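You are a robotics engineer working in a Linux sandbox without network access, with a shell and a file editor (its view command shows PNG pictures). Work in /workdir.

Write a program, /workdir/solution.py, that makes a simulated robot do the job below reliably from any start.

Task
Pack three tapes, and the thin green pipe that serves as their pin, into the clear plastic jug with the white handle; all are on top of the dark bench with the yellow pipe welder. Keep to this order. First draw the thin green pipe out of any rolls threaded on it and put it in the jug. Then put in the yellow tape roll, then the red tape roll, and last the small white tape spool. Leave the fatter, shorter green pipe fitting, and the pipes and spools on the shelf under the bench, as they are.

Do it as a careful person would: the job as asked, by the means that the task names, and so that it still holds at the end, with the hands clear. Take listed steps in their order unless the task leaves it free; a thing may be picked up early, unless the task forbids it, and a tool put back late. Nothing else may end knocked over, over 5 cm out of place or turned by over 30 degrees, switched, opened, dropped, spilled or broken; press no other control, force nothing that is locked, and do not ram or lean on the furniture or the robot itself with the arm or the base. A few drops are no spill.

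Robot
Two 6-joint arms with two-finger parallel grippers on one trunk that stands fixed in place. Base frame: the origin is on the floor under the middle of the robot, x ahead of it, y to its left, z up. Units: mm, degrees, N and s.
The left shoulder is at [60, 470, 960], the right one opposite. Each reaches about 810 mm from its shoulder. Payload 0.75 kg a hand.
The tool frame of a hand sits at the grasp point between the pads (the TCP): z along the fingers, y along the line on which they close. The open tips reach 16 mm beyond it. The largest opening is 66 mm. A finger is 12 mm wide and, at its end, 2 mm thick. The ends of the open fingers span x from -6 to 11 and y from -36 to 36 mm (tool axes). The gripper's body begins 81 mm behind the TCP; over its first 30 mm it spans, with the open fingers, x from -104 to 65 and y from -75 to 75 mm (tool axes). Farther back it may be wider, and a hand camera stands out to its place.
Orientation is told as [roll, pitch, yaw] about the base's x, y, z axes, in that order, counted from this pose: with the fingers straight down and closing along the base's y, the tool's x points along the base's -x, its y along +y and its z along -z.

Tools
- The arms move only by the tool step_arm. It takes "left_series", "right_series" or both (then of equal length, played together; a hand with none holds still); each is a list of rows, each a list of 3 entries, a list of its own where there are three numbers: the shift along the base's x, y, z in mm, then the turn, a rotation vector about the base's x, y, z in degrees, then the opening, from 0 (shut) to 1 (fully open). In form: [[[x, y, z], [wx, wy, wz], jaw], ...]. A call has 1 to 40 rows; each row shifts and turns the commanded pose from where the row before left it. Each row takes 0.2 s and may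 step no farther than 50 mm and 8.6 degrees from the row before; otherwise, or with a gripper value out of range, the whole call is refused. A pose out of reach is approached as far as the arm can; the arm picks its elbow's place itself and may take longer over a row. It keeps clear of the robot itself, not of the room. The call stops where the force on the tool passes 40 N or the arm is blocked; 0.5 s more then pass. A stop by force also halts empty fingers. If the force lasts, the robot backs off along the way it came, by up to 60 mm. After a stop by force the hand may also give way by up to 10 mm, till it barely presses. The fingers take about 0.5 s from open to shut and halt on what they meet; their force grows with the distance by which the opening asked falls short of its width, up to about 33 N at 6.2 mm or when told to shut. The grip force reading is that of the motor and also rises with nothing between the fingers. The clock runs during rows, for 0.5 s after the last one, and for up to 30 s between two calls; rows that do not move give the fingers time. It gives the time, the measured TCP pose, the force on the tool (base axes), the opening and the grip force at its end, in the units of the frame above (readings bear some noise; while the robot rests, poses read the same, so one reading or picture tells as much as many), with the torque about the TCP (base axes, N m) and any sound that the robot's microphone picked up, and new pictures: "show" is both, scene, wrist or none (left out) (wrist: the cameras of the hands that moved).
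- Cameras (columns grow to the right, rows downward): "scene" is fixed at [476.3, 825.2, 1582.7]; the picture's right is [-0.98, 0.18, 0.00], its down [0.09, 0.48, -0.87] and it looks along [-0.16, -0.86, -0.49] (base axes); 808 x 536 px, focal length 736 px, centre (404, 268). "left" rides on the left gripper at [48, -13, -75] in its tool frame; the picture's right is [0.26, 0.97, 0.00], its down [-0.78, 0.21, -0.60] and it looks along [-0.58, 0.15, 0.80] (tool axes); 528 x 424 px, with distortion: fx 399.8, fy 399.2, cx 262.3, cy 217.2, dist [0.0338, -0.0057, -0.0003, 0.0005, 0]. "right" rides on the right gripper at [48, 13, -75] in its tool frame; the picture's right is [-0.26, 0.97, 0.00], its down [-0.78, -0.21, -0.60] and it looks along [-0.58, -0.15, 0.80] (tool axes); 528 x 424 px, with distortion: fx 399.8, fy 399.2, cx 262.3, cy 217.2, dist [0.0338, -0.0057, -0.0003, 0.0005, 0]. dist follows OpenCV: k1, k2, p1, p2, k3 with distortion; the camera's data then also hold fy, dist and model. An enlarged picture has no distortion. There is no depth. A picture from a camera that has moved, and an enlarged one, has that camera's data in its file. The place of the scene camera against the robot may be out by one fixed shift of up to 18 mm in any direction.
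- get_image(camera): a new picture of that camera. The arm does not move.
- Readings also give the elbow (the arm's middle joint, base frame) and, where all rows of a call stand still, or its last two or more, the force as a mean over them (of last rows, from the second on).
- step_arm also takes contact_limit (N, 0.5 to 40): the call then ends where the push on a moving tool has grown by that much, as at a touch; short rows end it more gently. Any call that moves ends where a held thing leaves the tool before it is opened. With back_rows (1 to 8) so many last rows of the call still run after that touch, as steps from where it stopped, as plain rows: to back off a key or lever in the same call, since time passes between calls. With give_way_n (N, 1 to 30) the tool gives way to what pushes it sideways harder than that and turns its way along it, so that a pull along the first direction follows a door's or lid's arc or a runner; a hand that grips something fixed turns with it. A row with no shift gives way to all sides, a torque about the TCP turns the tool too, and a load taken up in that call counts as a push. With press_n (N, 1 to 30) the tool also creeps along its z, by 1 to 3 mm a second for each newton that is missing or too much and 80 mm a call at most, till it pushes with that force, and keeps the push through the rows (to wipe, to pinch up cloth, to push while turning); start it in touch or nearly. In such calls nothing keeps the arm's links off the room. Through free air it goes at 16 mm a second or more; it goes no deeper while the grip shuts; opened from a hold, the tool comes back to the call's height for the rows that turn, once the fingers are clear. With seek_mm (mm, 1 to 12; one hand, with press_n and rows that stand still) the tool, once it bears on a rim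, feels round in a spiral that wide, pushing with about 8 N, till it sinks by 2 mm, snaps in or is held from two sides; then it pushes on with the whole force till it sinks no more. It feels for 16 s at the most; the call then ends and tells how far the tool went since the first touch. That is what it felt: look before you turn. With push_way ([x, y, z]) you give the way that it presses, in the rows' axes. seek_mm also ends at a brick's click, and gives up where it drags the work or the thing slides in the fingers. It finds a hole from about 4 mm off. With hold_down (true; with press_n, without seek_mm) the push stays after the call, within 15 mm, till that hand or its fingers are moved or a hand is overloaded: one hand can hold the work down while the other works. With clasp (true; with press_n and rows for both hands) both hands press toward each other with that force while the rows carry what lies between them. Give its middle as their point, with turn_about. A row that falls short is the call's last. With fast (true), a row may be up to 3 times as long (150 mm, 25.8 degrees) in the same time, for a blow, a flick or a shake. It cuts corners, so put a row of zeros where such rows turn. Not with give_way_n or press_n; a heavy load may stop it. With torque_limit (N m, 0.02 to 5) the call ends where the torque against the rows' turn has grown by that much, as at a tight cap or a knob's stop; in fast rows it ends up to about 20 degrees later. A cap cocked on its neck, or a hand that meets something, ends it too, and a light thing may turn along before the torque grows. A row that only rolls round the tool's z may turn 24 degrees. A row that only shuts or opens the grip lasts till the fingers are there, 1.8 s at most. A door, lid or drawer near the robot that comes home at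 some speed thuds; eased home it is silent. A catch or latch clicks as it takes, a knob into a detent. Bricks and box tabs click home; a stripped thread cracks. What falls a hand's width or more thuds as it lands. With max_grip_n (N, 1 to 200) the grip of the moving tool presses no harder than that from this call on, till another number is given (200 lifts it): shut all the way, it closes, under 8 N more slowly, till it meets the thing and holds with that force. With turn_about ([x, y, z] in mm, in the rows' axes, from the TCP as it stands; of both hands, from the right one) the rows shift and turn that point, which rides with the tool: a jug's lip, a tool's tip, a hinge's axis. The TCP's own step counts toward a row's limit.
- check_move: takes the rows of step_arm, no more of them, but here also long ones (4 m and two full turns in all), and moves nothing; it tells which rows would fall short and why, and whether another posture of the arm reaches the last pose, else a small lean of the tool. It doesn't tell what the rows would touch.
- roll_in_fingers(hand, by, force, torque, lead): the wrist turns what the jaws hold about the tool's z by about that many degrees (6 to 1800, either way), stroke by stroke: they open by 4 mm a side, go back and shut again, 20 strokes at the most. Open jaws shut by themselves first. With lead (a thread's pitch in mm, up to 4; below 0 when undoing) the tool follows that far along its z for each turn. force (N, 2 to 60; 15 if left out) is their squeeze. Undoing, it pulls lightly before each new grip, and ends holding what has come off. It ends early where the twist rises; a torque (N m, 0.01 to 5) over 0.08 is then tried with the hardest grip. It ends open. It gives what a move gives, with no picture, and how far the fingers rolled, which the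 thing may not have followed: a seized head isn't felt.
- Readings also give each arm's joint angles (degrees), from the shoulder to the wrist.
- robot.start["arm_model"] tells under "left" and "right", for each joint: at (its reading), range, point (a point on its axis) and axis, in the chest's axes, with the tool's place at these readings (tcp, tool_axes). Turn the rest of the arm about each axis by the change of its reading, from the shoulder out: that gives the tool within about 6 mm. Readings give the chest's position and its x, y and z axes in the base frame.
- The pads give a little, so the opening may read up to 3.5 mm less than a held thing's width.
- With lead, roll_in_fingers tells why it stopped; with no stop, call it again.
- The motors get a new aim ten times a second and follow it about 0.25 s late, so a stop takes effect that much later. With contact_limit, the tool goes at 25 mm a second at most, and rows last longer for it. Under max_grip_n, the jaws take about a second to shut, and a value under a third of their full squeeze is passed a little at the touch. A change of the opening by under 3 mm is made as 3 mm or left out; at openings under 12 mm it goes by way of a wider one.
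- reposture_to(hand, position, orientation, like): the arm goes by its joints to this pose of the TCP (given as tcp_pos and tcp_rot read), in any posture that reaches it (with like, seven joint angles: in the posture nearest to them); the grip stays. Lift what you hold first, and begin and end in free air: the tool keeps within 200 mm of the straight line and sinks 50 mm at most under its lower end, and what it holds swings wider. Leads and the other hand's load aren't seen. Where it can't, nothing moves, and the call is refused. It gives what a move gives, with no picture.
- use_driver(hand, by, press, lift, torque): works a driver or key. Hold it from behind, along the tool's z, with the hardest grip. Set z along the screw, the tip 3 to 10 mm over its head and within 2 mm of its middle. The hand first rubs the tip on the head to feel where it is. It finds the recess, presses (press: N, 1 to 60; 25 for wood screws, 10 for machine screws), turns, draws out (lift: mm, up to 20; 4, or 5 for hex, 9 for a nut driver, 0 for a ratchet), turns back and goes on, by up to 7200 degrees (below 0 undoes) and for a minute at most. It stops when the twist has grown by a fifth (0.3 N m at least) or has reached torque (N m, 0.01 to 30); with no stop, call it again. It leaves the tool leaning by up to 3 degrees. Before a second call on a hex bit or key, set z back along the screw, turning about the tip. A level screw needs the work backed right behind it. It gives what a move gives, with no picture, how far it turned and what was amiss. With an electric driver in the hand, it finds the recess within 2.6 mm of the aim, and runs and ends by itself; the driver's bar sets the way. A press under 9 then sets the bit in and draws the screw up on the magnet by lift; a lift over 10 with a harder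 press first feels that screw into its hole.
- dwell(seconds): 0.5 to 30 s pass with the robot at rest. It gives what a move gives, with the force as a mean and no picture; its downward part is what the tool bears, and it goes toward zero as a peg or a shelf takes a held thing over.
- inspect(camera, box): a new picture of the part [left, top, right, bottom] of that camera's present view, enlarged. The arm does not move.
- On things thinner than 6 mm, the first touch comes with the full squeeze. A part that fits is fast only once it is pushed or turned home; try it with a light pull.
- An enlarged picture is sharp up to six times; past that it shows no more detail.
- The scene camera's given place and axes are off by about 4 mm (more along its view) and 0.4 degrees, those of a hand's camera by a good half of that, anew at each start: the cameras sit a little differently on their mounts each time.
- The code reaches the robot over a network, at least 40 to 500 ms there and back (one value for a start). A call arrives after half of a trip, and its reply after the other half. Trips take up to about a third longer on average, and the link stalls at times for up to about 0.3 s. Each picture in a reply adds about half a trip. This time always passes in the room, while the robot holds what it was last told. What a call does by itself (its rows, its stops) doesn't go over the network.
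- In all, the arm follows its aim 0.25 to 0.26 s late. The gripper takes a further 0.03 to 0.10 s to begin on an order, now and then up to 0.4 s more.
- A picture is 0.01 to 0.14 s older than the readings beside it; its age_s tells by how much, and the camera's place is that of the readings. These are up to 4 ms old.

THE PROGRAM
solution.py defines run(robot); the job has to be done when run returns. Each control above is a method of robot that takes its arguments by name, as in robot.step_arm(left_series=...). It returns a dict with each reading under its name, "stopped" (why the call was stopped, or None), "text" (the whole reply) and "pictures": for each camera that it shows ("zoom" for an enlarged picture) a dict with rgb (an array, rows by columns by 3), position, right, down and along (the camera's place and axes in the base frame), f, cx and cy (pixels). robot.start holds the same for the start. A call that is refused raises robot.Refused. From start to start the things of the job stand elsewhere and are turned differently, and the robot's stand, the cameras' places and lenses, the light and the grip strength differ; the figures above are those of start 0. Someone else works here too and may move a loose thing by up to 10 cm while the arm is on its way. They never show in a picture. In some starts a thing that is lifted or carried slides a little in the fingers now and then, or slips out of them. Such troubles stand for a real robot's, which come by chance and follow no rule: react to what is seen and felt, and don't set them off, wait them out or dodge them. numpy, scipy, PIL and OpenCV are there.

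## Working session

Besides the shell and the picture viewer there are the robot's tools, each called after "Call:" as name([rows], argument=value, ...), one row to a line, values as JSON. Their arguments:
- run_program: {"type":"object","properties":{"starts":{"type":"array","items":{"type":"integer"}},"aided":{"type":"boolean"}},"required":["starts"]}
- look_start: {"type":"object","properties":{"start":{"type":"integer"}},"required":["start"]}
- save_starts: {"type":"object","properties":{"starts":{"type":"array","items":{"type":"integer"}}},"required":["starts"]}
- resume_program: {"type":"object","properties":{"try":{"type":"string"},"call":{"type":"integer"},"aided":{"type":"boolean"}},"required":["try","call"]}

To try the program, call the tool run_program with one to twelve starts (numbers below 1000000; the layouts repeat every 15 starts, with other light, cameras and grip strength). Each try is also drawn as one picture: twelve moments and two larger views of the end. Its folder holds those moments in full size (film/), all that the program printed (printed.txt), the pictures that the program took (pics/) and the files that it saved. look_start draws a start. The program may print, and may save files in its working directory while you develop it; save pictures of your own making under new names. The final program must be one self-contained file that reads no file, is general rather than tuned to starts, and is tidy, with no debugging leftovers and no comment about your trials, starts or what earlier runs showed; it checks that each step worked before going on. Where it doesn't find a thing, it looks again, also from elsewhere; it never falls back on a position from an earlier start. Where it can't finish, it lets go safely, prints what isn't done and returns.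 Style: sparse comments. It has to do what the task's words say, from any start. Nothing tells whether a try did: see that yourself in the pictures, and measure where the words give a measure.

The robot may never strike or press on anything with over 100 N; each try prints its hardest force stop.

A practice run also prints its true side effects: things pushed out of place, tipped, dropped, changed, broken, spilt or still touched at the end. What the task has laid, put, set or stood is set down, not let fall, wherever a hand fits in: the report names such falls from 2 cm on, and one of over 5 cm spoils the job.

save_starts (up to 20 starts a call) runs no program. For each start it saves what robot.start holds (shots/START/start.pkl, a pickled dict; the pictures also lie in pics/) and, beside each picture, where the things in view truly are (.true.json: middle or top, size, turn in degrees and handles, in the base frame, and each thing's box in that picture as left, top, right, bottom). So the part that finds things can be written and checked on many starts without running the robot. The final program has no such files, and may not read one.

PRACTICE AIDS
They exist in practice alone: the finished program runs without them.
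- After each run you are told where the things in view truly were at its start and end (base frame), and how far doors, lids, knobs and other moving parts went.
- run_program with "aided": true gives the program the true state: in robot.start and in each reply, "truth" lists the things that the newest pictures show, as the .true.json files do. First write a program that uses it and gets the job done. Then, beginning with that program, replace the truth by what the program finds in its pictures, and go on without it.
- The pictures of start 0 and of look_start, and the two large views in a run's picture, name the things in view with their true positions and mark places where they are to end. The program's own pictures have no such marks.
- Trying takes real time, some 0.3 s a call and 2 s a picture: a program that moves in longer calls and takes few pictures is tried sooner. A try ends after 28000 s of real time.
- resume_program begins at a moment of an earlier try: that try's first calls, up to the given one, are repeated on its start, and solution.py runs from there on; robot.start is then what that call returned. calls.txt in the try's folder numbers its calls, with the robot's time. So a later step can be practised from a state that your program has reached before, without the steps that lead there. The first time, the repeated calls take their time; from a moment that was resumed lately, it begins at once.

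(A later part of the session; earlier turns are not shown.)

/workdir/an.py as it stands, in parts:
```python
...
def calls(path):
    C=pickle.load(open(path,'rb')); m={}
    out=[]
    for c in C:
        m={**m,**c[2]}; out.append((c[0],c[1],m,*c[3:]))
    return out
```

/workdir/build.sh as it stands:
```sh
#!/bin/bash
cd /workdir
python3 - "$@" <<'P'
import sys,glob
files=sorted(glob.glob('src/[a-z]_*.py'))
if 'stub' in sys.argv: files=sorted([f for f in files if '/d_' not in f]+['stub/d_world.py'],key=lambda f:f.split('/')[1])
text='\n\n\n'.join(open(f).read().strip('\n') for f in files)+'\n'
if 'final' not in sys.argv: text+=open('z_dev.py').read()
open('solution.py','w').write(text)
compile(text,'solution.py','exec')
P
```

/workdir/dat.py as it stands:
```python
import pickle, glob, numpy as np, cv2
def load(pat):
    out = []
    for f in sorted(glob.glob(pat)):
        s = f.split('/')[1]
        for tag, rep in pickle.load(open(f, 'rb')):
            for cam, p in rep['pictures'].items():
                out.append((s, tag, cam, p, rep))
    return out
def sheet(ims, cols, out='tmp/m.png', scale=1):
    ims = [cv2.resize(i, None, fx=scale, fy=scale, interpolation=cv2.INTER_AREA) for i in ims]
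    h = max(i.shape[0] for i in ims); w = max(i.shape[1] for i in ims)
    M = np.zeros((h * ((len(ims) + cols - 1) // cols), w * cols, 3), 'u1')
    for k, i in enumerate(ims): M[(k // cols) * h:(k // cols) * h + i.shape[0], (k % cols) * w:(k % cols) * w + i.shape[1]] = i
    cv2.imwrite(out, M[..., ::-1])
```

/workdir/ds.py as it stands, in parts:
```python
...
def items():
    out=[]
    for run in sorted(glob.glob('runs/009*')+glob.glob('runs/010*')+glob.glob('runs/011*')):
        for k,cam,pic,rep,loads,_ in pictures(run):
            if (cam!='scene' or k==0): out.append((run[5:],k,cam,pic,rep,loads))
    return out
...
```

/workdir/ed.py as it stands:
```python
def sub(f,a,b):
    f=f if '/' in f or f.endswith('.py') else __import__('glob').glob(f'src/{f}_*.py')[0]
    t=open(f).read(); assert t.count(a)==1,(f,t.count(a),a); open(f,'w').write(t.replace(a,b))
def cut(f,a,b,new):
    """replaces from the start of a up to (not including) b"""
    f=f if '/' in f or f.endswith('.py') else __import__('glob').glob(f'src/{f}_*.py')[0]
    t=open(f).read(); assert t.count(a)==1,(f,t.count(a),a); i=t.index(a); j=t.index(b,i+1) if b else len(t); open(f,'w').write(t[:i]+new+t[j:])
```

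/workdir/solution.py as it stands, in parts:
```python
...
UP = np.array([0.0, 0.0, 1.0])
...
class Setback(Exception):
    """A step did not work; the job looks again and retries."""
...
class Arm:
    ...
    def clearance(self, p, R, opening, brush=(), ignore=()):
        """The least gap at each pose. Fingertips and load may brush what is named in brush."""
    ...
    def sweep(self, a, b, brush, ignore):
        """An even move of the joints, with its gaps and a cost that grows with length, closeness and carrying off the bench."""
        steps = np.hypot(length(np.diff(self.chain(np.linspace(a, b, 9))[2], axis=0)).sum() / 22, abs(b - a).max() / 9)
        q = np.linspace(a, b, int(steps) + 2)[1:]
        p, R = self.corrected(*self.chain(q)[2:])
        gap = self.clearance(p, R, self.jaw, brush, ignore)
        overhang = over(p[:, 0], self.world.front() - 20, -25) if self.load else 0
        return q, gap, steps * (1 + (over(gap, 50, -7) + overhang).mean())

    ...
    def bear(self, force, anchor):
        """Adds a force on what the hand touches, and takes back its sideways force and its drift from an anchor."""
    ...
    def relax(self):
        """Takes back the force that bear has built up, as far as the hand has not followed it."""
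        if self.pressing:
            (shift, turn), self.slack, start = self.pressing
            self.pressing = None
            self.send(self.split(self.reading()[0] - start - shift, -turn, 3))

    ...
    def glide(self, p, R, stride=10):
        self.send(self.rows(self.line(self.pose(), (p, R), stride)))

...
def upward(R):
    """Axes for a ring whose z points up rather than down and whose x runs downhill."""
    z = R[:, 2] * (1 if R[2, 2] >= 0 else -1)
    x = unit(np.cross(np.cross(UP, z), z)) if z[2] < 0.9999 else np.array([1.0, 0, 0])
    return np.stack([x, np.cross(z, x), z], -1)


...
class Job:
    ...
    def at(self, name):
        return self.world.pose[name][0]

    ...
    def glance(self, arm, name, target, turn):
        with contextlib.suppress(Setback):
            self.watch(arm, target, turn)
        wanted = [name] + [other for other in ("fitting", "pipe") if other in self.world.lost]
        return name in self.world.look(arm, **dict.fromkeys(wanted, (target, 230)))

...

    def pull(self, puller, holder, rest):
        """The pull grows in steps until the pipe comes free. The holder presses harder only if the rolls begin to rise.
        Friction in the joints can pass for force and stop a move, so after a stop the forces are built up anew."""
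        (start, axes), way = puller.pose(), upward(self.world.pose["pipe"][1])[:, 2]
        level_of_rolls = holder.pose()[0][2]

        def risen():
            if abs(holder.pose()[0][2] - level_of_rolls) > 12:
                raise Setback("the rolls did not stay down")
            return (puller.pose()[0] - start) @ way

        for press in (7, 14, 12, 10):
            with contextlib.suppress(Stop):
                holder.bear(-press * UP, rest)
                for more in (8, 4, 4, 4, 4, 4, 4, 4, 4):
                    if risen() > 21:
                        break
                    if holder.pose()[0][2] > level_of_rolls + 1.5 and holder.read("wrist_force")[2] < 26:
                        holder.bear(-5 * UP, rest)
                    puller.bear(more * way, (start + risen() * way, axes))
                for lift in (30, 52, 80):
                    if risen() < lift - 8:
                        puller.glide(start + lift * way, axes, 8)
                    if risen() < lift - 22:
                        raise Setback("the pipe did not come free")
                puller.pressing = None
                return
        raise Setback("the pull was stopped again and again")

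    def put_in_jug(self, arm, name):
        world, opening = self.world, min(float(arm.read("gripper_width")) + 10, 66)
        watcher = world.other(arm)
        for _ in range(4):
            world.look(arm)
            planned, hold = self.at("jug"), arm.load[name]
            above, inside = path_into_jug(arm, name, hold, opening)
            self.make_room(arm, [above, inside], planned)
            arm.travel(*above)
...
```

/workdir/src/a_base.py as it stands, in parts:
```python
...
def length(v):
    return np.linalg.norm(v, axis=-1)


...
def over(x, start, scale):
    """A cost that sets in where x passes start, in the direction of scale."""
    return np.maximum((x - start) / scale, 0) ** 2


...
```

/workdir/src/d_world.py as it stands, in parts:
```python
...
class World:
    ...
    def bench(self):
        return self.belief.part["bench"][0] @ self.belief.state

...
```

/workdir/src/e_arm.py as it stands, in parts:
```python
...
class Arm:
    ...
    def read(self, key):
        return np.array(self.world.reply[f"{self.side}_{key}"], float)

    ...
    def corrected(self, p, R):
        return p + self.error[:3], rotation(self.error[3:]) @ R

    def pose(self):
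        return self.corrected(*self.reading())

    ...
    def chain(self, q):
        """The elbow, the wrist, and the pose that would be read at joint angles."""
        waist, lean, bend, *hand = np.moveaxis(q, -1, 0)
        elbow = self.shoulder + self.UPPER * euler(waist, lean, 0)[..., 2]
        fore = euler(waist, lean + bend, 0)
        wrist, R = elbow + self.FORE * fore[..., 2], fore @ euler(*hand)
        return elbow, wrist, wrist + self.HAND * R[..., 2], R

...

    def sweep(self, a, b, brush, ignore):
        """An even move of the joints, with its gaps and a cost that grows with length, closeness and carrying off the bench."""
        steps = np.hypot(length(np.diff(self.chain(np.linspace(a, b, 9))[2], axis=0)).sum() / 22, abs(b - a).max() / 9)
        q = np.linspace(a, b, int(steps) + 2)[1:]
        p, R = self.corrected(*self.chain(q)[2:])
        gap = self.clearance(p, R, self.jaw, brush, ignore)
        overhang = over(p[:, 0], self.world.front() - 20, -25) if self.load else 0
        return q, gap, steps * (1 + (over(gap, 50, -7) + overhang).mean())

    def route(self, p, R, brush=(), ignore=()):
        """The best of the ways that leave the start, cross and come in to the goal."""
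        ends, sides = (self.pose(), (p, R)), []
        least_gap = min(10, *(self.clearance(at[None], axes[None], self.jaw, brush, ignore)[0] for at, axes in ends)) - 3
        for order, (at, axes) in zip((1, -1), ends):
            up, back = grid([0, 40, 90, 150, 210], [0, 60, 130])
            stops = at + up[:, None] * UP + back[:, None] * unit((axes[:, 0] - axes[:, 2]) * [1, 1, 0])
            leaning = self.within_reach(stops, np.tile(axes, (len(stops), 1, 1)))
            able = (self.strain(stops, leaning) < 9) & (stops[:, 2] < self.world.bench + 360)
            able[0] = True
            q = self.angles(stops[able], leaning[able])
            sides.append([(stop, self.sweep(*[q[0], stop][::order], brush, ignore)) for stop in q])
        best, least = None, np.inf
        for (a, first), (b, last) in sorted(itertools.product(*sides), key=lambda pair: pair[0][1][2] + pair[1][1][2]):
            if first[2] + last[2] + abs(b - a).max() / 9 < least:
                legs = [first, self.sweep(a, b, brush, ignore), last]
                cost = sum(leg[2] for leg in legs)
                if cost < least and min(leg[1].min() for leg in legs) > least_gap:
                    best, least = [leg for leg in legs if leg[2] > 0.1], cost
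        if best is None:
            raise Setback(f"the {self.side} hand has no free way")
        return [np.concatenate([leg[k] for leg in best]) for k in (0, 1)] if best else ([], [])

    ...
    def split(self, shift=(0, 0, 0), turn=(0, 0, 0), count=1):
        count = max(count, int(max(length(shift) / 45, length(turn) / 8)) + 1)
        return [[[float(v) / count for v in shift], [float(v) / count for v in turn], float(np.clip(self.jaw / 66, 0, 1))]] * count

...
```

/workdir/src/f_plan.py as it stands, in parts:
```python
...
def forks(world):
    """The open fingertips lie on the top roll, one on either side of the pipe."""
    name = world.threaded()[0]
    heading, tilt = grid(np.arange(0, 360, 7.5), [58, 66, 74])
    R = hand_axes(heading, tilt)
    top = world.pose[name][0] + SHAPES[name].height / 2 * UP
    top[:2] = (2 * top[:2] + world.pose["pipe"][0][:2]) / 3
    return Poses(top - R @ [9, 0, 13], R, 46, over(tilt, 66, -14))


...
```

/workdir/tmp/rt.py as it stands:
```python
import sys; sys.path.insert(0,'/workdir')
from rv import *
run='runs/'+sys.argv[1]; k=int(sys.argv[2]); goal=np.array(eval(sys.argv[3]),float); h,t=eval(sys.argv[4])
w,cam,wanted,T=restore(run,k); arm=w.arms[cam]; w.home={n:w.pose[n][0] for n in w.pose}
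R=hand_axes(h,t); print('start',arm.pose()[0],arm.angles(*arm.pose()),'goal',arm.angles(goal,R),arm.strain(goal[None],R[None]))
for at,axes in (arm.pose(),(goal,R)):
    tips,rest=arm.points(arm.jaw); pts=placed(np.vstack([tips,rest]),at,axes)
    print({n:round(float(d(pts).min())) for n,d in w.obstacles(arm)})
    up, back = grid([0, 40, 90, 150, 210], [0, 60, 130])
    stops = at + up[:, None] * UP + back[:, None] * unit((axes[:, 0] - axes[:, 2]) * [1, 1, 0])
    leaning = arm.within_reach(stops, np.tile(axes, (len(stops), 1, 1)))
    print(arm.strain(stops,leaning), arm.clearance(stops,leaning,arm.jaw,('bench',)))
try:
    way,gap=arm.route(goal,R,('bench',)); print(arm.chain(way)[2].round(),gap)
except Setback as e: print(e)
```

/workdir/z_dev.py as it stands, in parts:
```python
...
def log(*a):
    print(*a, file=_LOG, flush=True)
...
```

```bash
cd /workdir && python3 - <<'P'
import pickle,numpy as np
np.set_printoptions(precision=1,suppress=True,linewidth=200)
C=pickle.load(open('runs/020_start124/calls.pkl','rb'))
for k in range(66,82):
    r=C[k][2]
    print(k,r['time_s'],'R',r['right_tcp_pos'],r['right_tcp_rot'],np.round(r['right_wrist_force']),r['right_moment'],'| L',r['left_tcp_pos'],r['left_tcp_rot'],np.round(r['left_wrist_force']),r['left_moment'], r.get('sound',''))
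print(C[79][2]['text'][:900])
P
grep -c "SETBACK in pull" runs/01[4-9]*/log.txt runs/020*/log.txt | grep -v ':0'; grep -h "SETBACK in pull" runs/01[4-9]*/log.txt | sort | uniq -c; ls runs/020_start124/film; ls -d runs/01[4-9]* | wc -l
```

```text
66 91.6 R [427.1, 77.5, 922.9] [-0.2, -64.9, 5.6] [ 2.  5. 12.] [0.15, -0.19, -0.1] | L [427.3, 92.8, 966.0] [1.3, -32.9, -119.9] [ 5. -2.  7.] [0.29, 0.26, -0.2] 
67 92.8 R [427.1, 77.4, 922.9] [-0.2, -64.9, 5.6] [ 1.  5. 11.] [0.18, -0.19, -0.08] | L [427.0, 92.5, 965.0] [1.3, -33.1, -119.9] [ 7. -3.  8.] [0.38, 0.29, -0.23] 
68 93.9 R [426.8, 77.7, 922.9] [-0.2, -64.7, 5.7] [ -4. -14.  15.] [0.23, -0.41, -0.03] | L [427.0, 92.5, 965.0] [1.3, -33.1, -119.8] [ 6. -3.  8.] [0.35, 0.29, -0.21] 
69 94.9 R [426.7, 77.9, 923.1] [-0.8, -64.6, 6.3] [ -4. -12.  16.] [0.15, -0.26, -0.03] | L [428.5, 92.0, 967.3] [1.9, -32.5, -120.3] [-17.  10. -18.] [-0.03, 0.2, 0.01] 
70 95.9 R [426.7, 78.0, 923.3] [-1.0, -64.6, 6.6] [ -4. -11.  16.] [0.06, -0.4, 0.0] | L [429.0, 91.7, 967.9] [2.1, -32.4, -120.3] [  4.  -2. -13.] [0.19, 0.08, -0.08] 
71 96.9 R [426.7, 78.1, 923.3] [-1.2, -64.6, 6.8] [ -3. -10.  15.] [0.04, -0.38, 0.03] | L [429.3, 91.0, 969.8] [2.2, -32.6, -120.4] [ 10.  -6. -12.] [0.49, 0.13, -0.2] 
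72 97.9 R [426.6, 78.2, 923.3] [-1.3, -64.6, 6.9] [-3. -9. 16.] [0.03, -0.42, 0.01] | L [429.2, 90.7, 971.1] [2.3, -32.7, -120.5] [ -8.   4. -22.] [0.12, -0.49, 0.24] 
73 99.0 R [426.3, 78.0, 920.9] [-3.6, -64.3, 9.4] [-2. -5. 15.] [-0.27, -0.21, 0.11] | L [429.4, 89.9, 974.3] [2.5, -33.5, -120.6] [  8.  -7. -16.] [0.36, -0.12, 0.0] 
74 100.1 R [425.3, 78.7, 920.8] [-4.4, -64.4, 10.4] [-2. -4. 15.] [-0.37, -0.24, -0.12] | L [427.7, 88.7, 976.2] [2.2, -33.6, -120.4] [  9.  -8. -17.] [0.22, 0.15, -0.1] 
75 101.0 R [425.4, 78.7, 920.8] [-4.5, -64.4, 10.5] [-2. -3. 16.] [-0.3, -0.04, -0.23] | L [427.7, 88.3, 976.6] [2.2, -33.6, -120.3] [  0.  -4. -25.] [-0.17, -0.26, 0.35] 
76 102.1 R [424.8, 79.4, 921.2] [-4.6, -64.5, 10.7] [ 0.  1. 16.] [-0.38, -0.1, -0.33] | L [427.2, 88.8, 978.2] [2.1, -33.4, -120.5] [ -3.  -2. -30.] [-0.13, -0.23, 0.29] 
77 103.1 R [424.9, 79.8, 923.0] [-4.6, -64.7, 10.8] [-0. -1. 15.] [-0.4, -0.35, -0.12] | L [427.2, 88.9, 980.7] [2.1, -33.3, -120.7] [ 19. -16. -20.] [0.42, 0.2, -0.18] 
78 104.1 R [423.9, 80.2, 919.3] [-3.7, -64.2, 9.9] [-1.  2. 14.] [-0.36, -1.04, 0.1] | L [429.1, 89.5, 997.0] [1.8, -33.5, -120.2] [ 11. -11. -15.] [-0.1, -0.32, 0.19] 
79 105.3 R [420.9, 75.5, 892.1] [-5.0, -61.6, 10.0] [1. 4. 4.] [-0.06, -0.14, 0.02] | L [430.0, 95.8, 1051.7] [6.3, -34.3, -121.9] [ -2.   1. -10.] [-0.27, -0.25, 0.21] 
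80 106.5 R [423.3, 75.9, 889.2] [0.6, -64.0, 4.9] [ 3. 14.  2.] [-0.06, 0.02, -0.34] | L [430.1, 95.7, 1052.7] [6.4, -34.3, -121.9] [-1.  0. -8.] [-0.29, -0.25, 0.2] 
81 107.7 R [423.5, 76.1, 889.1] [0.6, -64.2, 5.0] [ 3. 12.  2.] [-0.04, 0.07, -0.28] | L [429.0, 101.9, 1082.5] [-0.3, -32.6, -117.9] [-23.  13. -12.] [-0.26, -0.18, 0.12] 
time_s: 105.3
left_tcp_pos: [430.0, 95.8, 1051.7]
left_tcp_rot: [6.3, -34.3, -121.9]
left_wrist_force: [-2.5, 0.7, -10.1]
left_moment: [-0.27, -0.25, 0.21]
left_gripper_width: 18.2
left_grasp_force: 33.1
left_joint angles: [33.1, 27.3, 0.0, 59.6, 33.9, 85.6, -87.2]
left_elbow: [218.9, 366.0, 1199.0]
right_tcp_pos: [420.9, 75.5, 892.1]
right_tcp_rot: [-5.0, -61.6, 10.0]
right_wrist_force: [0.7, 4.0, 4.1]
right_moment: [-0.06, -0.14, 0.02]
right_gripper_width: 45.6
right_grasp_force: 0.1
right_joint angles: [70.8, 54.9, 0.0, 53.9, -67.5, 60.8, 94.2]
right_elbow: [151.9, -206.1, 1084.0]
left joints allow a turn about the tool's z of: [80.0, -260.0]
chest position: [0.0, 0.1, 960.1]
chest axes: [[1.0, 0.0, 0.0], [0.0, 1.0, 0.0], [0.0, 0.0, 1.0]]
runs/014_start30/log.txt:2
runs/014_start37/log.txt:1
runs/015_start32/log.txt:1
runs/015_start34/log.txt:2
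runs/015_start35/log.txt:5
runs/015_start44/log.txt:2
runs/017_start69/log.txt:1
runs/020_start124/log.txt:1
     10 SETBACK in pull the left arm was stopped: stopped in row 2 (left hand): the force on the tool passed its limit at 40 N (the readings are from after the stop); the commanded pose is now the measured one
      1 SETBACK in pull the pull was stopped again and again
      2 SETBACK in pull the right arm was stopped: stopped in row 2 (right hand): the force on the tool passed its limit at 40 N (the readings are from after the stop); the commanded pose is now the measured one
      1 SETBACK in pull the right arm was stopped: stopped in row 4 (left hand): the force on the tool passed its limit at 40 N (the readings are from after the stop); the commanded pose is now the measured one
00_0s.png
01_9s.png
02_38s.png
03_55s.png
04_83s.png
05_99s.png
06_126s.png
07_148s.png
08_190s.png
09_224s.png
10_278s.png
11_326s.png
50
```

```bash
cd /workdir && python3 - <<'P'
from PIL import Image
import glob
r='runs/020_start124/pics/'
fs=[r+f for f in ('061_right.png','063_right.png','073_left.png','077_left.png','115_left.png','117_left.png')]
W=Image.new('RGB',(528*3,424*2))
for i,f in enumerate(fs): W.paste(Image.open(f),(528*(i%3),424*(i//3)))
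W.save('tmp/m.png')
P
```

```text
(no output)
```

View /workdir/tmp/m.png

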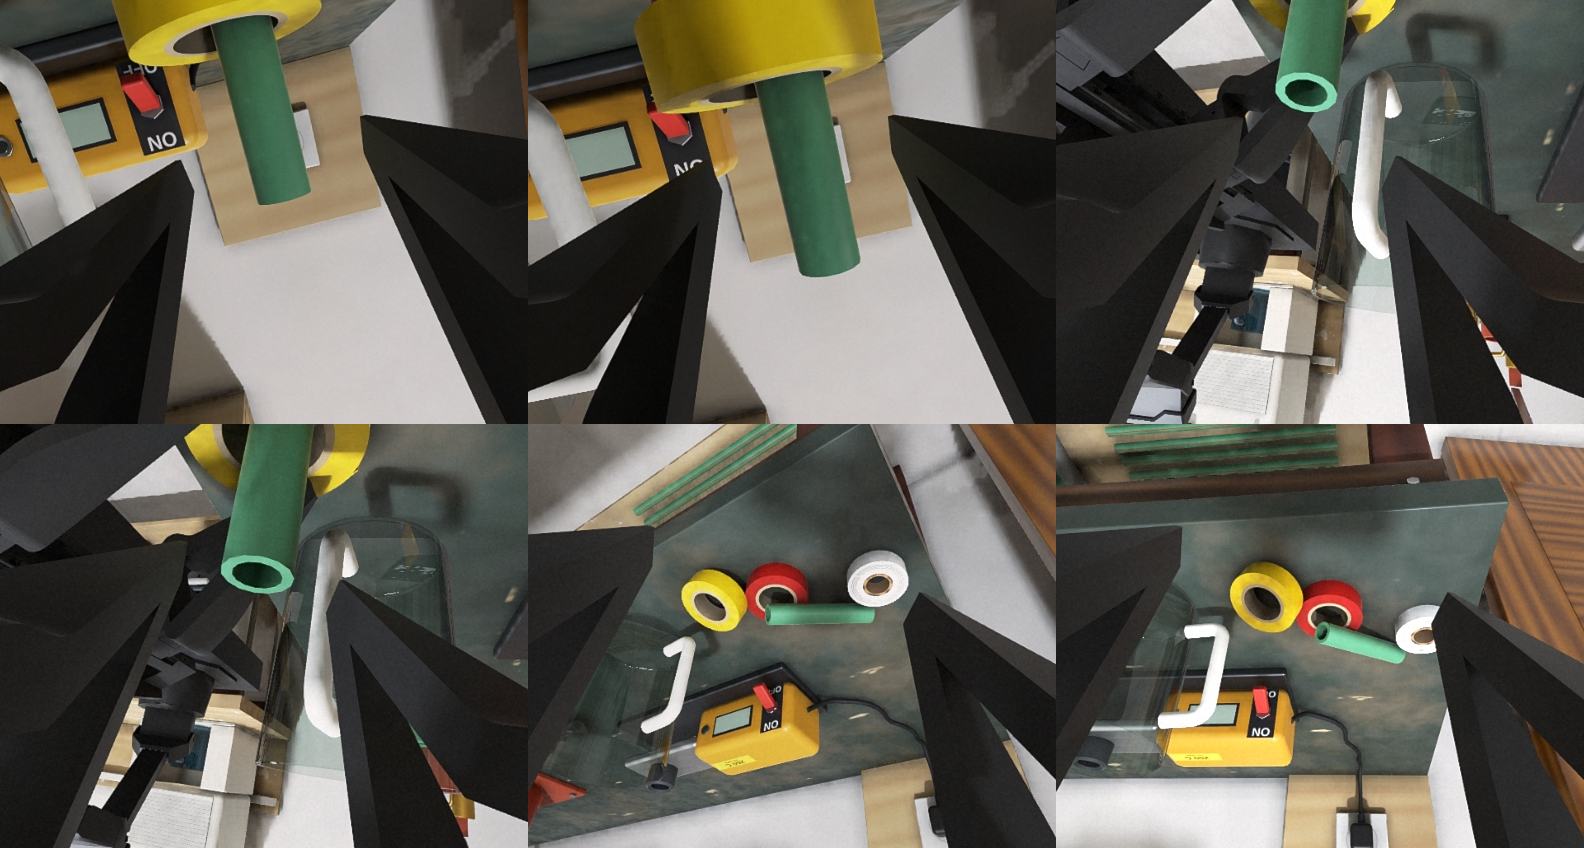

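```bash
cd /workdir && cat > tmp/fk.py <<'P'
import sys,glob,re,pickle,numpy as np
from scipy.spatial.transform import Rotation
np.set_printoptions(precision=1,suppress=True,linewidth=220)
FD=np.diag([-1.,1,-1])
def tr(r):
    d={}
    for t in r.get('truth',[]):
        d.setdefault(t['name'],[]).append(np.array(t['centre'],float))
    return d
for run in sorted(sum([glob.glob(f'runs/{a}*') for a in sys.argv[1:]],[])):
    try: C=pickle.load(open(f'{run}/calls.pkl','rb')); L=open(f'{run}/log.txt').read().split('\n')
    except Exception: continue
    n=0; starts=[]
    for l in L:
        m=re.match(r'\s+(\d+) ',l)
        if m: n=int(m[1])
        if l.startswith('pull'): starts.append((n,l))
    for n,l in starts[:1]:
        h=l.split()[2]; p='left' if h=='right' else 'right'
        r0=C[n][2]; R=Rotation.from_euler('xyz',r0[h+'_tcp_rot'],degrees=True).as_matrix()@FD
        fw=R[:,2]*[1,1,0]; fw/=np.linalg.norm(fw); B=np.array([fw,R[:,1],[0,0,1]])
        k=n+1; Ms=[]; zs=[]
        while k<len(C) and C[k][0]=='step_arm' and C[k][2][p+'_tcp_pos'][2]<r0[p+'_tcp_pos'][2]+70:
            Ms.append(fw@C[k][2][h+'_moment']); k+=1
        r1=C[min(k,len(C)-1)][2]
        R1=Rotation.from_euler('xyz',r1[h+'_tcp_rot'],degrees=True).as_matrix()@FD
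        P=C[n][3]
        before={}
        for j in range(n,n-14,-1):
            for a,b in tr(C[j][2]).items(): before.setdefault(a,b)
        after={}
        for j in range(k,min(k+25,len(C))):
            for a,b in tr(C[j][2]).items():
                if a!='insulating tape' or len(b)==2: after.setdefault(a,b)
        f=lambda d:[B[:2]@x for x in sorted(d.get('insulating tape',[]),key=lambda x:-x[2])+d.get('thread tape',[])]
        c=B[:2]@P['pipe'][0]
        o=before.get('short water pipe',[P['pipe'][0]])[0]; o=B[:2]@o
        print(run[5:],h[0],'y-p',B[:2]@P['yellow'][0]-c,'steps',k-n,'hand moved',B@(np.array(r1[h+'_tcp_pos'])-r0[h+'_tcp_pos']),'roll %.1f'%(fw@Rotation.from_matrix(R1@R.T).as_rotvec(degrees=True)),'M %.2f'%np.mean(Ms[-3:]) if Ms else '','Fz',round(r1[h+'_wrist_force'][2]),'after',*[(x-o).round() for x in f(after)])
P
python3 tmp/fk.py 015 016 017 018 019 020
```

```text
015_start31 l y-p [1.5 0.6] steps 11 hand moved [-0.1  0.3 -0.3] roll 0.2 M -0.17 Fz 26 after [3. 1.] [3. 1.] [1. 1.]
015_start32 l y-p [1.  1.5] steps 18 hand moved [ 13.  -13.3  53.6] roll -2.1 M 0.21 Fz 3 after [3. 1.] [3. 1.] [3. 2.]Traceback (most recent call last):
  File "/workdir/tmp/fk.py", line 26, in <module>
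    R1=Rotation.from_euler('xyz',r1[h+'_tcp_rot'],degrees=True).as_matrix()@FD
                                 ~~^^^^^^^^^^^^^^
KeyError: 'right_tcp_rot'
```

```bash
cd /workdir && cat rv.py | head -60
```

```text
# re-runs recorded looks from their state and draws the fits: rv.py run call call ...
from rp import *
import pickle
from dat import sheet
def restore(run,k,P=None):
    P=P or pictures(run); _,cam,pic,rep,loads,pose=[x for x in P if x[0]==k][0]
    f=Fake(rep); f.rep,f.pic=rep,pic; w=World(f); wanted={}
    if os.path.exists(run+'/looks.pkl'):
        L=pickle.load(open(run+'/looks.pkl','rb'))
        if k in L:
            w.belief.state,w.belief.spread,pose,w.lost,w.resting,w.packed,w.back,wanted,arms=L[k]; w.pose.update(pose)
            for s,a in w.arms.items(): a.load,a.jaw,a.error=arms[s]
    return w,cam,wanted,rec.truth(rep)
def draw(im,v,shape,p,R,col):
    q,_,span,_=v.outline(shape,p[None],R[None],4)
    for u in v.project(q[0][span[0]>0]).round().astype(int): cv2.circle(im,tuple(map(int,np.clip(u,-5,2000))),0,col)
def show(w,cam,wanted,T,quiet=False):
    fits=[]; fit=View.fit
    def g(v,shape,p,R,*a):
        s=fit(v,shape,p,R,*a); n=[k for k in SHAPES if SHAPES[k] is shape][0]; fits.append((n,s,v.eye,v.axes)); w.v=v; return s
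    v0=w.view(w.arms[cam]); pred={n:w.pose[n] for n in w.pose if n in w.loose()}; eye0=v0.eye,v0.axes
    View.fit=g; seen=w.look(w.arms[cam],**wanted); View.fit=fit
    v=w.v if fits else w.view(w.arms[cam]); im=(255*(v.rgb/255)**.7*(.6+.4*v.open[...,None])).astype('u1')
    for n in pred if os.environ.get('PRED') else (): draw(im,v0,SHAPES[n],*pred[n],(0,255,0))
    for n in seen: draw(im,v,SHAPES[n],*(carried(*w.arms[cam].pose(),w.arms[cam].load[n]) if n in w.arms[cam].load else w.pose[n]),(0,255,255))
    for n,s,eye,axes in fits:
        if s.shown>.1:
            if n not in seen and s.match>.3 and not os.environ.get('PRED'): v.eye,v.axes=eye,axes; draw(im,v,SHAPES[n],s.p,s.R,(255,0,255))
            if not quiet: print('  ',n,s.p,'tilt %.0f match %.2f shown %.2f'%(angle_between(s.R[:,2],UP),s.match,s.shown))
    print('seen',seen,'lost',w.lost); return im
if __name__=='__main__':
    ims=[]
    for a in sys.argv[1:]:
        if not a.isdigit(): run='runs/'+a; P=pictures(run); continue
        w,cam,wanted,T=restore(run,int(a),P); print(a,cam,wanted)
        if os.environ.get('WANT'): wanted={n:(T[n][0],200) for n in os.environ['WANT'].split()}
        ims.append(show(w,cam,wanted,T,os.environ.get('Q')))
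    sheet(ims,min(len(ims),2 if len(ims)==4 else 3))
```

```bash
cd /workdir && sed -i 's/r1=C\[min(k,len(C)-1)\]\[2\]/r1=C[k][2] if C[k][0]=="step_arm" else C[k-1][2]/' tmp/fk.py && python3 tmp/fk.py 015 016 017 018 019 020
```

```text
015_start31 l y-p [1.5 0.6] steps 11 hand moved [-0.1  0.3 -0.3] roll 0.2 M -0.17 Fz 26 after [3. 1.] [3. 1.] [1. 1.]
015_start32 l y-p [1.  1.5] steps 18 hand moved [ 13.  -13.3  53.6] roll -2.1 M 0.21 Fz 3 after [3. 1.] [3. 1.] [3. 2.]
015_start34 r y-p [ 1.5 -1. ] steps 20 hand moved [-291.7 -245.6  208.5] roll -6.4 M -0.04 Fz 9 after [-3. -9.] [ 2. -3.] [ 0. -2.]
015_start35 l y-p [ 2.  -0.6] steps 18 hand moved [-354.5  143.6  203.2] roll 0.5 M 0.03 Fz 8 after [-2.  5.] [ 1. -2.] [ 1. -4.]
015_start40 l y-p [0.8 1.9] steps 11 hand moved [ 1.3 -0.2 -0.3] roll -0.0 M 0.36 Fz 30 after [0. 4.] [0. 5.] [0. 4.]
015_start41 l y-p [0.7 2.5] steps 11 hand moved [-1.1  3.1 -0.5] roll 0.0 M 0.27 Fz 27 after [1. 3.] [1. 4.] [0. 5.]
015_start43 r y-p [ 1.6 -1.5] steps 10 hand moved [-1.7  2.  -0.4] roll -0.0 M 0.33 Fz 26 after [ 4. -3.] [ 4. -4.] [ 2. -2.]
015_start44 l y-p [-1.3 -0.6] steps 24 hand moved [-415.2  228.1  203.4] roll -12.0 M -0.04 Fz 8 after [-3.  2.] [1. 1.] [ 0. -1.]
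016_start44 l y-p [ 1.8 -0.9] steps 7 hand moved [0.1 0.  0. ] roll 0.1 M -0.34 Fz 17 after [3. 2.] [3. 1.] [ 2. -1.]
016_start47 l y-p [1.1 1.4] steps 8 hand moved [ 0.2 -1.2 -0.3] roll 0.0 M -0.26 Fz 20 after [2. 3.] [3. 5.] [1. 5.]
016_start50 l y-p [ 1.  -0.7] steps 10 hand moved [-0.4  0.1 -0.2] roll -0.0 M -0.23 Fz 17 after [2. 2.] [ 3. -1.] [ 2. -2.]
016_start55 l y-p [0.5 2. ] steps 8 hand moved [-0.2  1.3 -0.1] roll -0.0 M 0.01 Fz 19 after [2. 4.] [1. 5.] [1. 4.]
016_start58 r y-p [-0.4 -1.6] steps 7 hand moved [ 0.5  2.2 -0.2] roll 0.1 M 0.14 Fz 17 after [ 3. -3.] [ 3. -3.] [ 2. -2.]
017_start44 l y-p [ 1.7 -0.7] steps 8 hand moved [ 0.2 -0.6  0.2] roll -0.1 M -0.22 Fz 19 after [3. 3.] [3. 2.] [3. 1.]
017_start49 r y-p [-4.   0.6] steps 15 hand moved [ 1.1 -1.1 -0.3] roll -0.5 M 0.09 Fz 17 after [-2. -5.] [ 3. -6.] [ 2. -6.]
017_start60 l y-p [1.5 0.7] steps 10 hand moved [ 0.2 -0.5 -0.2] roll 0.1 M -0.11 Fz 19 after [3. 6.] [3. 6.] [1. 5.]
017_start61 l y-p [1.  0.7] steps 7 hand moved [ 0.1  0.3 -0.1] roll -0.1 M -0.18 Fz 16 after [3. 5.] [3. 5.] [1. 3.]
017_start63 l y-p [1.6 0.3] steps 12 hand moved [0.3 1.8 0.2] roll -0.1 M -0.29 Fz 18 after [6. 5.] [6. 5.] [5. 4.]
017_start66 l y-p [1.6 0. ] steps 35 hand moved [-5.2 -2.5 -4.7] roll 2.1 M 0.48 Fz 20 after [-6. 10.] [-3.  8.] [-9.  8.]
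017_start67 l y-p [0.8 1.2] steps 8 hand moved [ 0.5  0.1 -0.4] roll -0.1 M 0.29 Fz 18 after [0. 3.] [0. 2.] [-1. -1.]
017_start68 l y-p [1.8 0. ] steps 12 hand moved [-0.   0.1  0.1] roll -0.1 M -0.19 Fz 18 after [2. 4.] [2. 4.] [0. 3.]
017_start69 l y-p [0.7 0.8] steps 54 hand moved [-355.4  206.6  213.6] roll 5.2 M -0.03 Fz 8 after [ 1. -3.] [5. 2.] [0. 8.]
017_start71 l y-p [-0.  2.] steps 7 hand moved [ 0.   1.8 -0.2] roll 0.1 M 0.09 Fz 18 after [0. 3.] [0. 4.] [0. 5.]
017_start72 l y-p [0.8 1.4] steps 10 hand moved [ 0.5 -0.3  0. ] roll 0.1 M 0.13 Fz 20 after [1. 4.] [1. 4.] [-0.  2.]
017_start74 l y-p [ 5.2 -1.9] steps 11 hand moved [0.4 0.2 0. ] roll 0.1 M -0.22 Fz 18 after [6. 2.] [2. 3.] [0. 1.]
018_start75 l y-p [1.4 0.8] steps 12 hand moved [-0.2 -2.4 -0.5] roll 0.1 M -0.13 Fz 19 after [1. 9.] [1. 9.] [-0.  8.]
018_start76 l y-p [1.3 0.6] steps 10 hand moved [ 1.   2.  -0.5] roll -0.1 M -0.05 Fz 16 after [3. 5.] [3. 5.] [1. 3.]
018_start77 l y-p [0.7 1.2] steps 12 hand moved [-1.1 -2.  -6.7] roll 1.7 M 0.09 Fz 16 after [ 2. 13.] [-0. 11.] [-1. 10.]
018_start78 l y-p [1.6 0.3] steps 8 hand moved [0.5 0.4 0. ] roll -0.0 M -0.24 Fz 18 after [4. 1.] [4. 1.] [2. 1.]
018_start82 l y-p [0.5 1.1] steps 10 hand moved [ 0.1  1.2 -0.2] roll -0.0 M 0.18 Fz 17 after [1. 4.] [1. 3.] [-0.  0.]
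018_start84 l y-p [0.5 0.4] steps 8 hand moved [ 0.3  0.1 -0.1] roll -0.0 M -0.10 Fz 19 after [2. 1.] [1. 0.] [ 0. -0.]
018_start86 l y-p [-0.3  2. ] steps 9 hand moved [-0.4  0.3  0. ] roll 0.0 M 0.01 Fz 18 after [-1.  4.] [-1.  6.] [-2.  5.]
018_start87 l y-p [0.7 1.4] steps 9 hand moved [-0.3 -0.6 -0.2] roll 0.1 M 0.12 Fz 19 after [0. 4.] [0. 4.] [-0.  2.]
019_start103 r y-p [-2.4 -2.7] steps 11 hand moved [ 1.   1.2 -0.2] roll 0.1 M 0.20 Fz 19 after [ 0. -6.] [ 3. -4.] [ 2. -4.]
019_start104 l y-p [ 1.1 -0.5] steps 8 hand moved [ 0.1 -0.6  0. ] roll -0.1 M -0.27 Fz 18 after [2. 3.] [3. 2.] [1. 1.]
019_start90 l y-p [1.1 0.8] steps 10 hand moved [-0.  -1.2 -0.3] roll 0.2 M -0.14 Fz 18 after [3. 5.] [3. 5.] [1. 4.]
019_start91 l y-p [2.2 1.7] steps 8 hand moved [ 0.   0.4 -0.2] roll 0.1 M 0.01 Fz 18 after [4. 5.] [3. 5.] [1. 4.]
019_start93 l y-p [1.8 0.4] steps 12 hand moved [-0.2 -0.2  0.1] roll 0.0 M -0.21 Fz 16 after [3. 3.] [3. 3.] [2. 3.]
019_start94 r y-p [1.2 0. ] steps 11 hand moved [ 0.9  2.2 -0.1] roll -0.2 M 0.24 Fz 17 after [ 5. -5.] [ 5. -5.] [ 3. -5.]
019_start95 l y-p [-1.7 -0.7] steps 9 hand moved [ 0.3 -0.1  0. ] roll -0.2 M -0.35 Fz 17 after [0. 3.] [3. 1.] [ 2. -2.]
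019_start97 l y-p [1.4 0.6] steps 11 hand moved [0.3 1.  0. ] roll 0.0 M -0.07 Fz 17 after [3. 5.] [3. 4.] [3. 2.]
020_start109 r y-p [-3.9 -6. ] steps 10 hand moved [ 0.1  1.1 -0.2] roll -0.1 M 0.24 Fz 19 after
020_start118 r y-p [-1. -1.] steps 9 hand moved [ 0.3 -0.4 -0.2] roll 0.0 M 0.26 Fz 20 after
020_start124 r y-p [-5.6 -5.2] steps 12 hand moved [ -6.4  -1.3 -30.8] roll -2.3 M -0.42 Fz 4 after
020_start133 r y-p [ 1.8 -1.1] steps 8 hand moved [-0.2  0.9 -0.2] roll 0.0 M 0.13 Fz 20 after
```

```bash
cd /workdir && python3 tmp/rt.py 020_start118 19 "[449,152,981]" "(37,65)"
```

```text
start [ 486.7 -145.6  973.6] [  18.1   37.8   80.4   76.2   63.6 -110.1] goal [ 64.   62.   34.3 -51.2  31.5  60.4] [1.4]
{'bench': 14, 'tools': 38, 'arm': 347, 'jug': 23}
[1.8 1.8 1.9 1.6 1.7 1.7 1.4 1.5 1.5 1.1 1.2 1.3 0.9 1.  1.1] [23.2 38.4 38.7 23.1 60.  60.  23.2 60.  60.  29.  60.  60.  60.  60.  60. ]
{'bench': 21, 'tools': 103, 'arm': 62, 'jug': 20}
[1.4 1.2 1.7 5.  0.9 1.4 6.5 0.6 1.  7.1 1.1 0.6 8.7 7.3 0.5] [19.6 22.4 58.9 35.3 34.9 45.9 58.5 30.5 13.4 57.5 27.4  8.1 51.1  6.9 -0.9]
[[ 496. -155. 1000.]
 [ 501. -164. 1020.]
 [ 504. -174. 1039.]
 [ 506. -184. 1058.]
 [ 508. -195. 1076.]
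 [ 508. -206. 1094.]
 [ 507. -218. 1111.]
 [ 506. -229. 1128.]
 [ 503. -241. 1145.]
 [ 499. -253. 1160.]
 [ 495. -265. 1175.]
 [ 490. -277. 1190.]
 [ 498. -266. 1178.]
 [ 506. -256. 1166.]
 [ 513. -247. 1155.]
 [ 521. -237. 1144.]
 [ 528. -227. 1135.]
 [ 535. -218. 1127.]
 [ 542. -208. 1119.]
 [ 549. -198. 1113.]
 [ 556. -187. 1108.]
 [ 562. -176. 1105.]
 [ 568. -165. 1102.]
 [ 573. -153. 1101.]
 [ 578. -140. 1101.]
 [ 581. -126. 1102.]
 [ 584. -112. 1104.]
 [ 586.  -97. 1107.]
 [ 586.  -81. 1111.]
 [ 585.  -64. 1116.]
 [ 583.  -46. 1122.]
 [ 578.  -28. 1129.]
 [ 572.   -9. 1136.]
 [ 565.   11. 1143.]
 [ 555.   31. 1151.]
 [ 543.   51. 1159.]
 [ 529.   71. 1168.]
 [ 514.   91. 1175.]
 [ 495.  112. 1183.]
 [ 475.  131. 1191.]
 [ 453.  151. 1197.]
 [ 455.  154. 1176.]
 [ 456.  156. 1154.]
 [ 457.  158. 1133.]
 [ 457.  159. 1111.]
 [ 457.  159. 1090.]
 [ 457.  159. 1069.]
 [ 457.  158. 1048.]
 [ 456.  156. 1028.]
 [ 455.  154. 1007.]
 [ 453.  151.  987.]] [31.5 40.4 49.9 53.3 56.7 60.  60.  60.  60.  60.  60.  60.  60.  60.  60.  60.  60.  60.  60.  60.  53.  46.1 40.4 36.3 33.6 32.5 33.9 36.5 40.6 30.4 21.4 25.8 34.5 42.8 53.4 60.  60.  60.  60.
 60.  51.1 58.8 58.8 60.  60.  60.  59.8 45.  31.7 22.  19.6]
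```

```bash
cd /workdir && python3 - <<'P'
import sys; sys.path.insert(0,'/workdir')
from ed import *
cut('e','    def sweep(self, a, b, brush, ignore):','        p, R = self.corrected(*self.chain(q)[2:])','''    def sweep(self, a, b, brush, ignore, arch=0):
        """An even move of the joints, or one arched by the shoulder, with its gaps and a cost that grows with length,
        closeness and carrying off the bench."""
        steps = np.hypot(length(np.diff(self.chain(np.linspace(a, b, 9))[2], axis=0)).sum() / 22, abs(b - a).max() / 9)
        q = np.linspace(a, b, int(steps) + 2)[1:]
        q[:, 1] -= arch * np.sin(np.linspace(0, np.pi, len(q) + 1)[1:])
''')
cut('e','        best, least = None, np.inf\n        for (a, first)','        if best is None:','''        pairs = sorted(itertools.product(*sides), key=lambda pair: pair[0][1][2] + pair[1][1][2])
        best, least = None, np.inf
        for arch, ((a, first), (b, last)) in itertools.product((0, 9), pairs):
            if first[2] + last[2] + abs(b - a).max() / 9 + 4 * arch < least:
                legs = [first, self.sweep(a, b, brush, ignore, arch), last]
                cost = sum(leg[2] for leg in legs) + 4 * arch
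                if cost < least and min(leg[1].min() for leg in legs) > least_gap:
                    best, least = [leg for leg in legs if leg[2] > 0.1], cost
''')
sub('f','top[:2] = (2 * top[:2] + world.pose["pipe"][0][:2]) / 3','top[:2] = (top[:2] + world.pose["pipe"][0][:2]) / 2')
sub('f','R, 46, over(tilt, 66, -14))','R, 43, over(tilt, 66, -14))')
P
./build.sh; python3 tmp/rt.py 020_start118 19 "[449,152,981]" "(37,65)" | tail -32
```

```text
 [ 539. -185. 1089.]
 [ 544. -175. 1096.]
 [ 549. -164. 1103.]
 [ 554. -153. 1110.]
 [ 557. -140. 1118.]
 [ 561. -127. 1126.]
 [ 563. -113. 1134.]
 [ 564.  -98. 1141.]
 [ 564.  -82. 1149.]
 [ 564.  -65. 1156.]
 [ 562.  -48. 1163.]
 [ 558.  -30. 1169.]
 [ 553.  -11. 1175.]
 [ 547.    8. 1180.]
 [ 539.   28. 1184.]
 [ 529.   48. 1188.]
 [ 517.   69. 1192.]
 [ 504.   90. 1194.]
 [ 489.  110. 1196.]
 [ 472.  131. 1197.]
 [ 453.  151. 1197.]
 [ 455.  154. 1176.]
 [ 456.  156. 1154.]
 [ 457.  158. 1133.]
 [ 457.  159. 1111.]
 [ 457.  159. 1090.]
 [ 457.  159. 1069.]
 [ 457.  158. 1048.]
 [ 456.  156. 1028.]
 [ 455.  154. 1007.]
 [ 453.  151.  987.]] [38.8 54.4 60.  60.  60.  60.  60.  60.  60.  60.  60.  60.  60.  58.5 55.  52.1 49.  46.  44.2 43.4 45.2 48.6 53.1 59.4 60.  58.1 54.  52.4 53.3 57.1 60.  60.  60.  60.  60.  60.  60.  60.  51.1
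 58.8 58.8 60.  60.  60.  59.8 45.  31.7 22.  19.6]
```

```bash
cd /workdir && python3 - <<'P'
import sys; sys.path.insert(0,'/workdir')
from ed import *
sub('e','gap = self.clearance(p, R, self.jaw, brush, ignore)\n','gap = np.minimum(self.clearance(p, R, self.jaw, brush, ignore), self.world.bench + 420 - p[:, 2])\n')
cut('g','    def pull(self, puller, holder, rest):','    def put_in_jug','''    def pull(self, puller, holder, rest):
        """The pull grows in steps until the pipe comes free. The holder presses harder only if the rolls begin to rise,
        and eases off if they tip. Friction in the joints can pass for force, so after a stop the forces are built up anew."""
        (start, axes), way = puller.pose(), upward(self.world.pose["pipe"][1])[:, 2]
        level_of_rolls = holder.pose()[0][2]

        def risen():
            return (puller.pose()[0] - start) @ way

        def heaved():
            return holder.pose()[0][2] - level_of_rolls

        for press in (7, 14, 12, 10):
            with contextlib.suppress(Stop):
                holder.bear(-press * UP, rest)
                for more in (8, 4, 4, 4, 4, 4, 4, 4, 4):
                    if risen() > 21:
                        break
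                    if not -1.6 - 1.5 * self.setbacks < heaved() < 12:
                        raise Setback("the rolls did not stay as they lay")
                    if heaved() > 1.5 and holder.read("wrist_force")[2] < 26:
                        holder.bear(-5 * UP, rest)
                    puller.bear(more * way, (start + risen() * way, axes))
                for lift in (30, 52, 80):
                    if heaved() < -1.6:
                        holder.relax()
                    if risen() < lift - 8:
                        puller.glide(start + lift * way, axes, 8)
                    if risen() < lift - 22 or heaved() > 12:
                        raise Setback("the pipe did not come free")
                puller.pressing = None
                return
        raise Setback("the pull was stopped again and again")

''')
P
cat > z_stop.py <<'P'


_dp = Job.draw_pipe
def _dp2(self, puller, holder):
    _dp(self, puller, holder)
    self.glance(holder, "yellow", self.at("yellow"), 0)
    raise SystemExit
Job.draw_pipe = _dp2
_run2 = run
def run(robot):
    try: _run2(robot)
    except SystemExit: pass
P
./build.sh; cat z_stop.py >> solution.py
```

```text
(no output)
```

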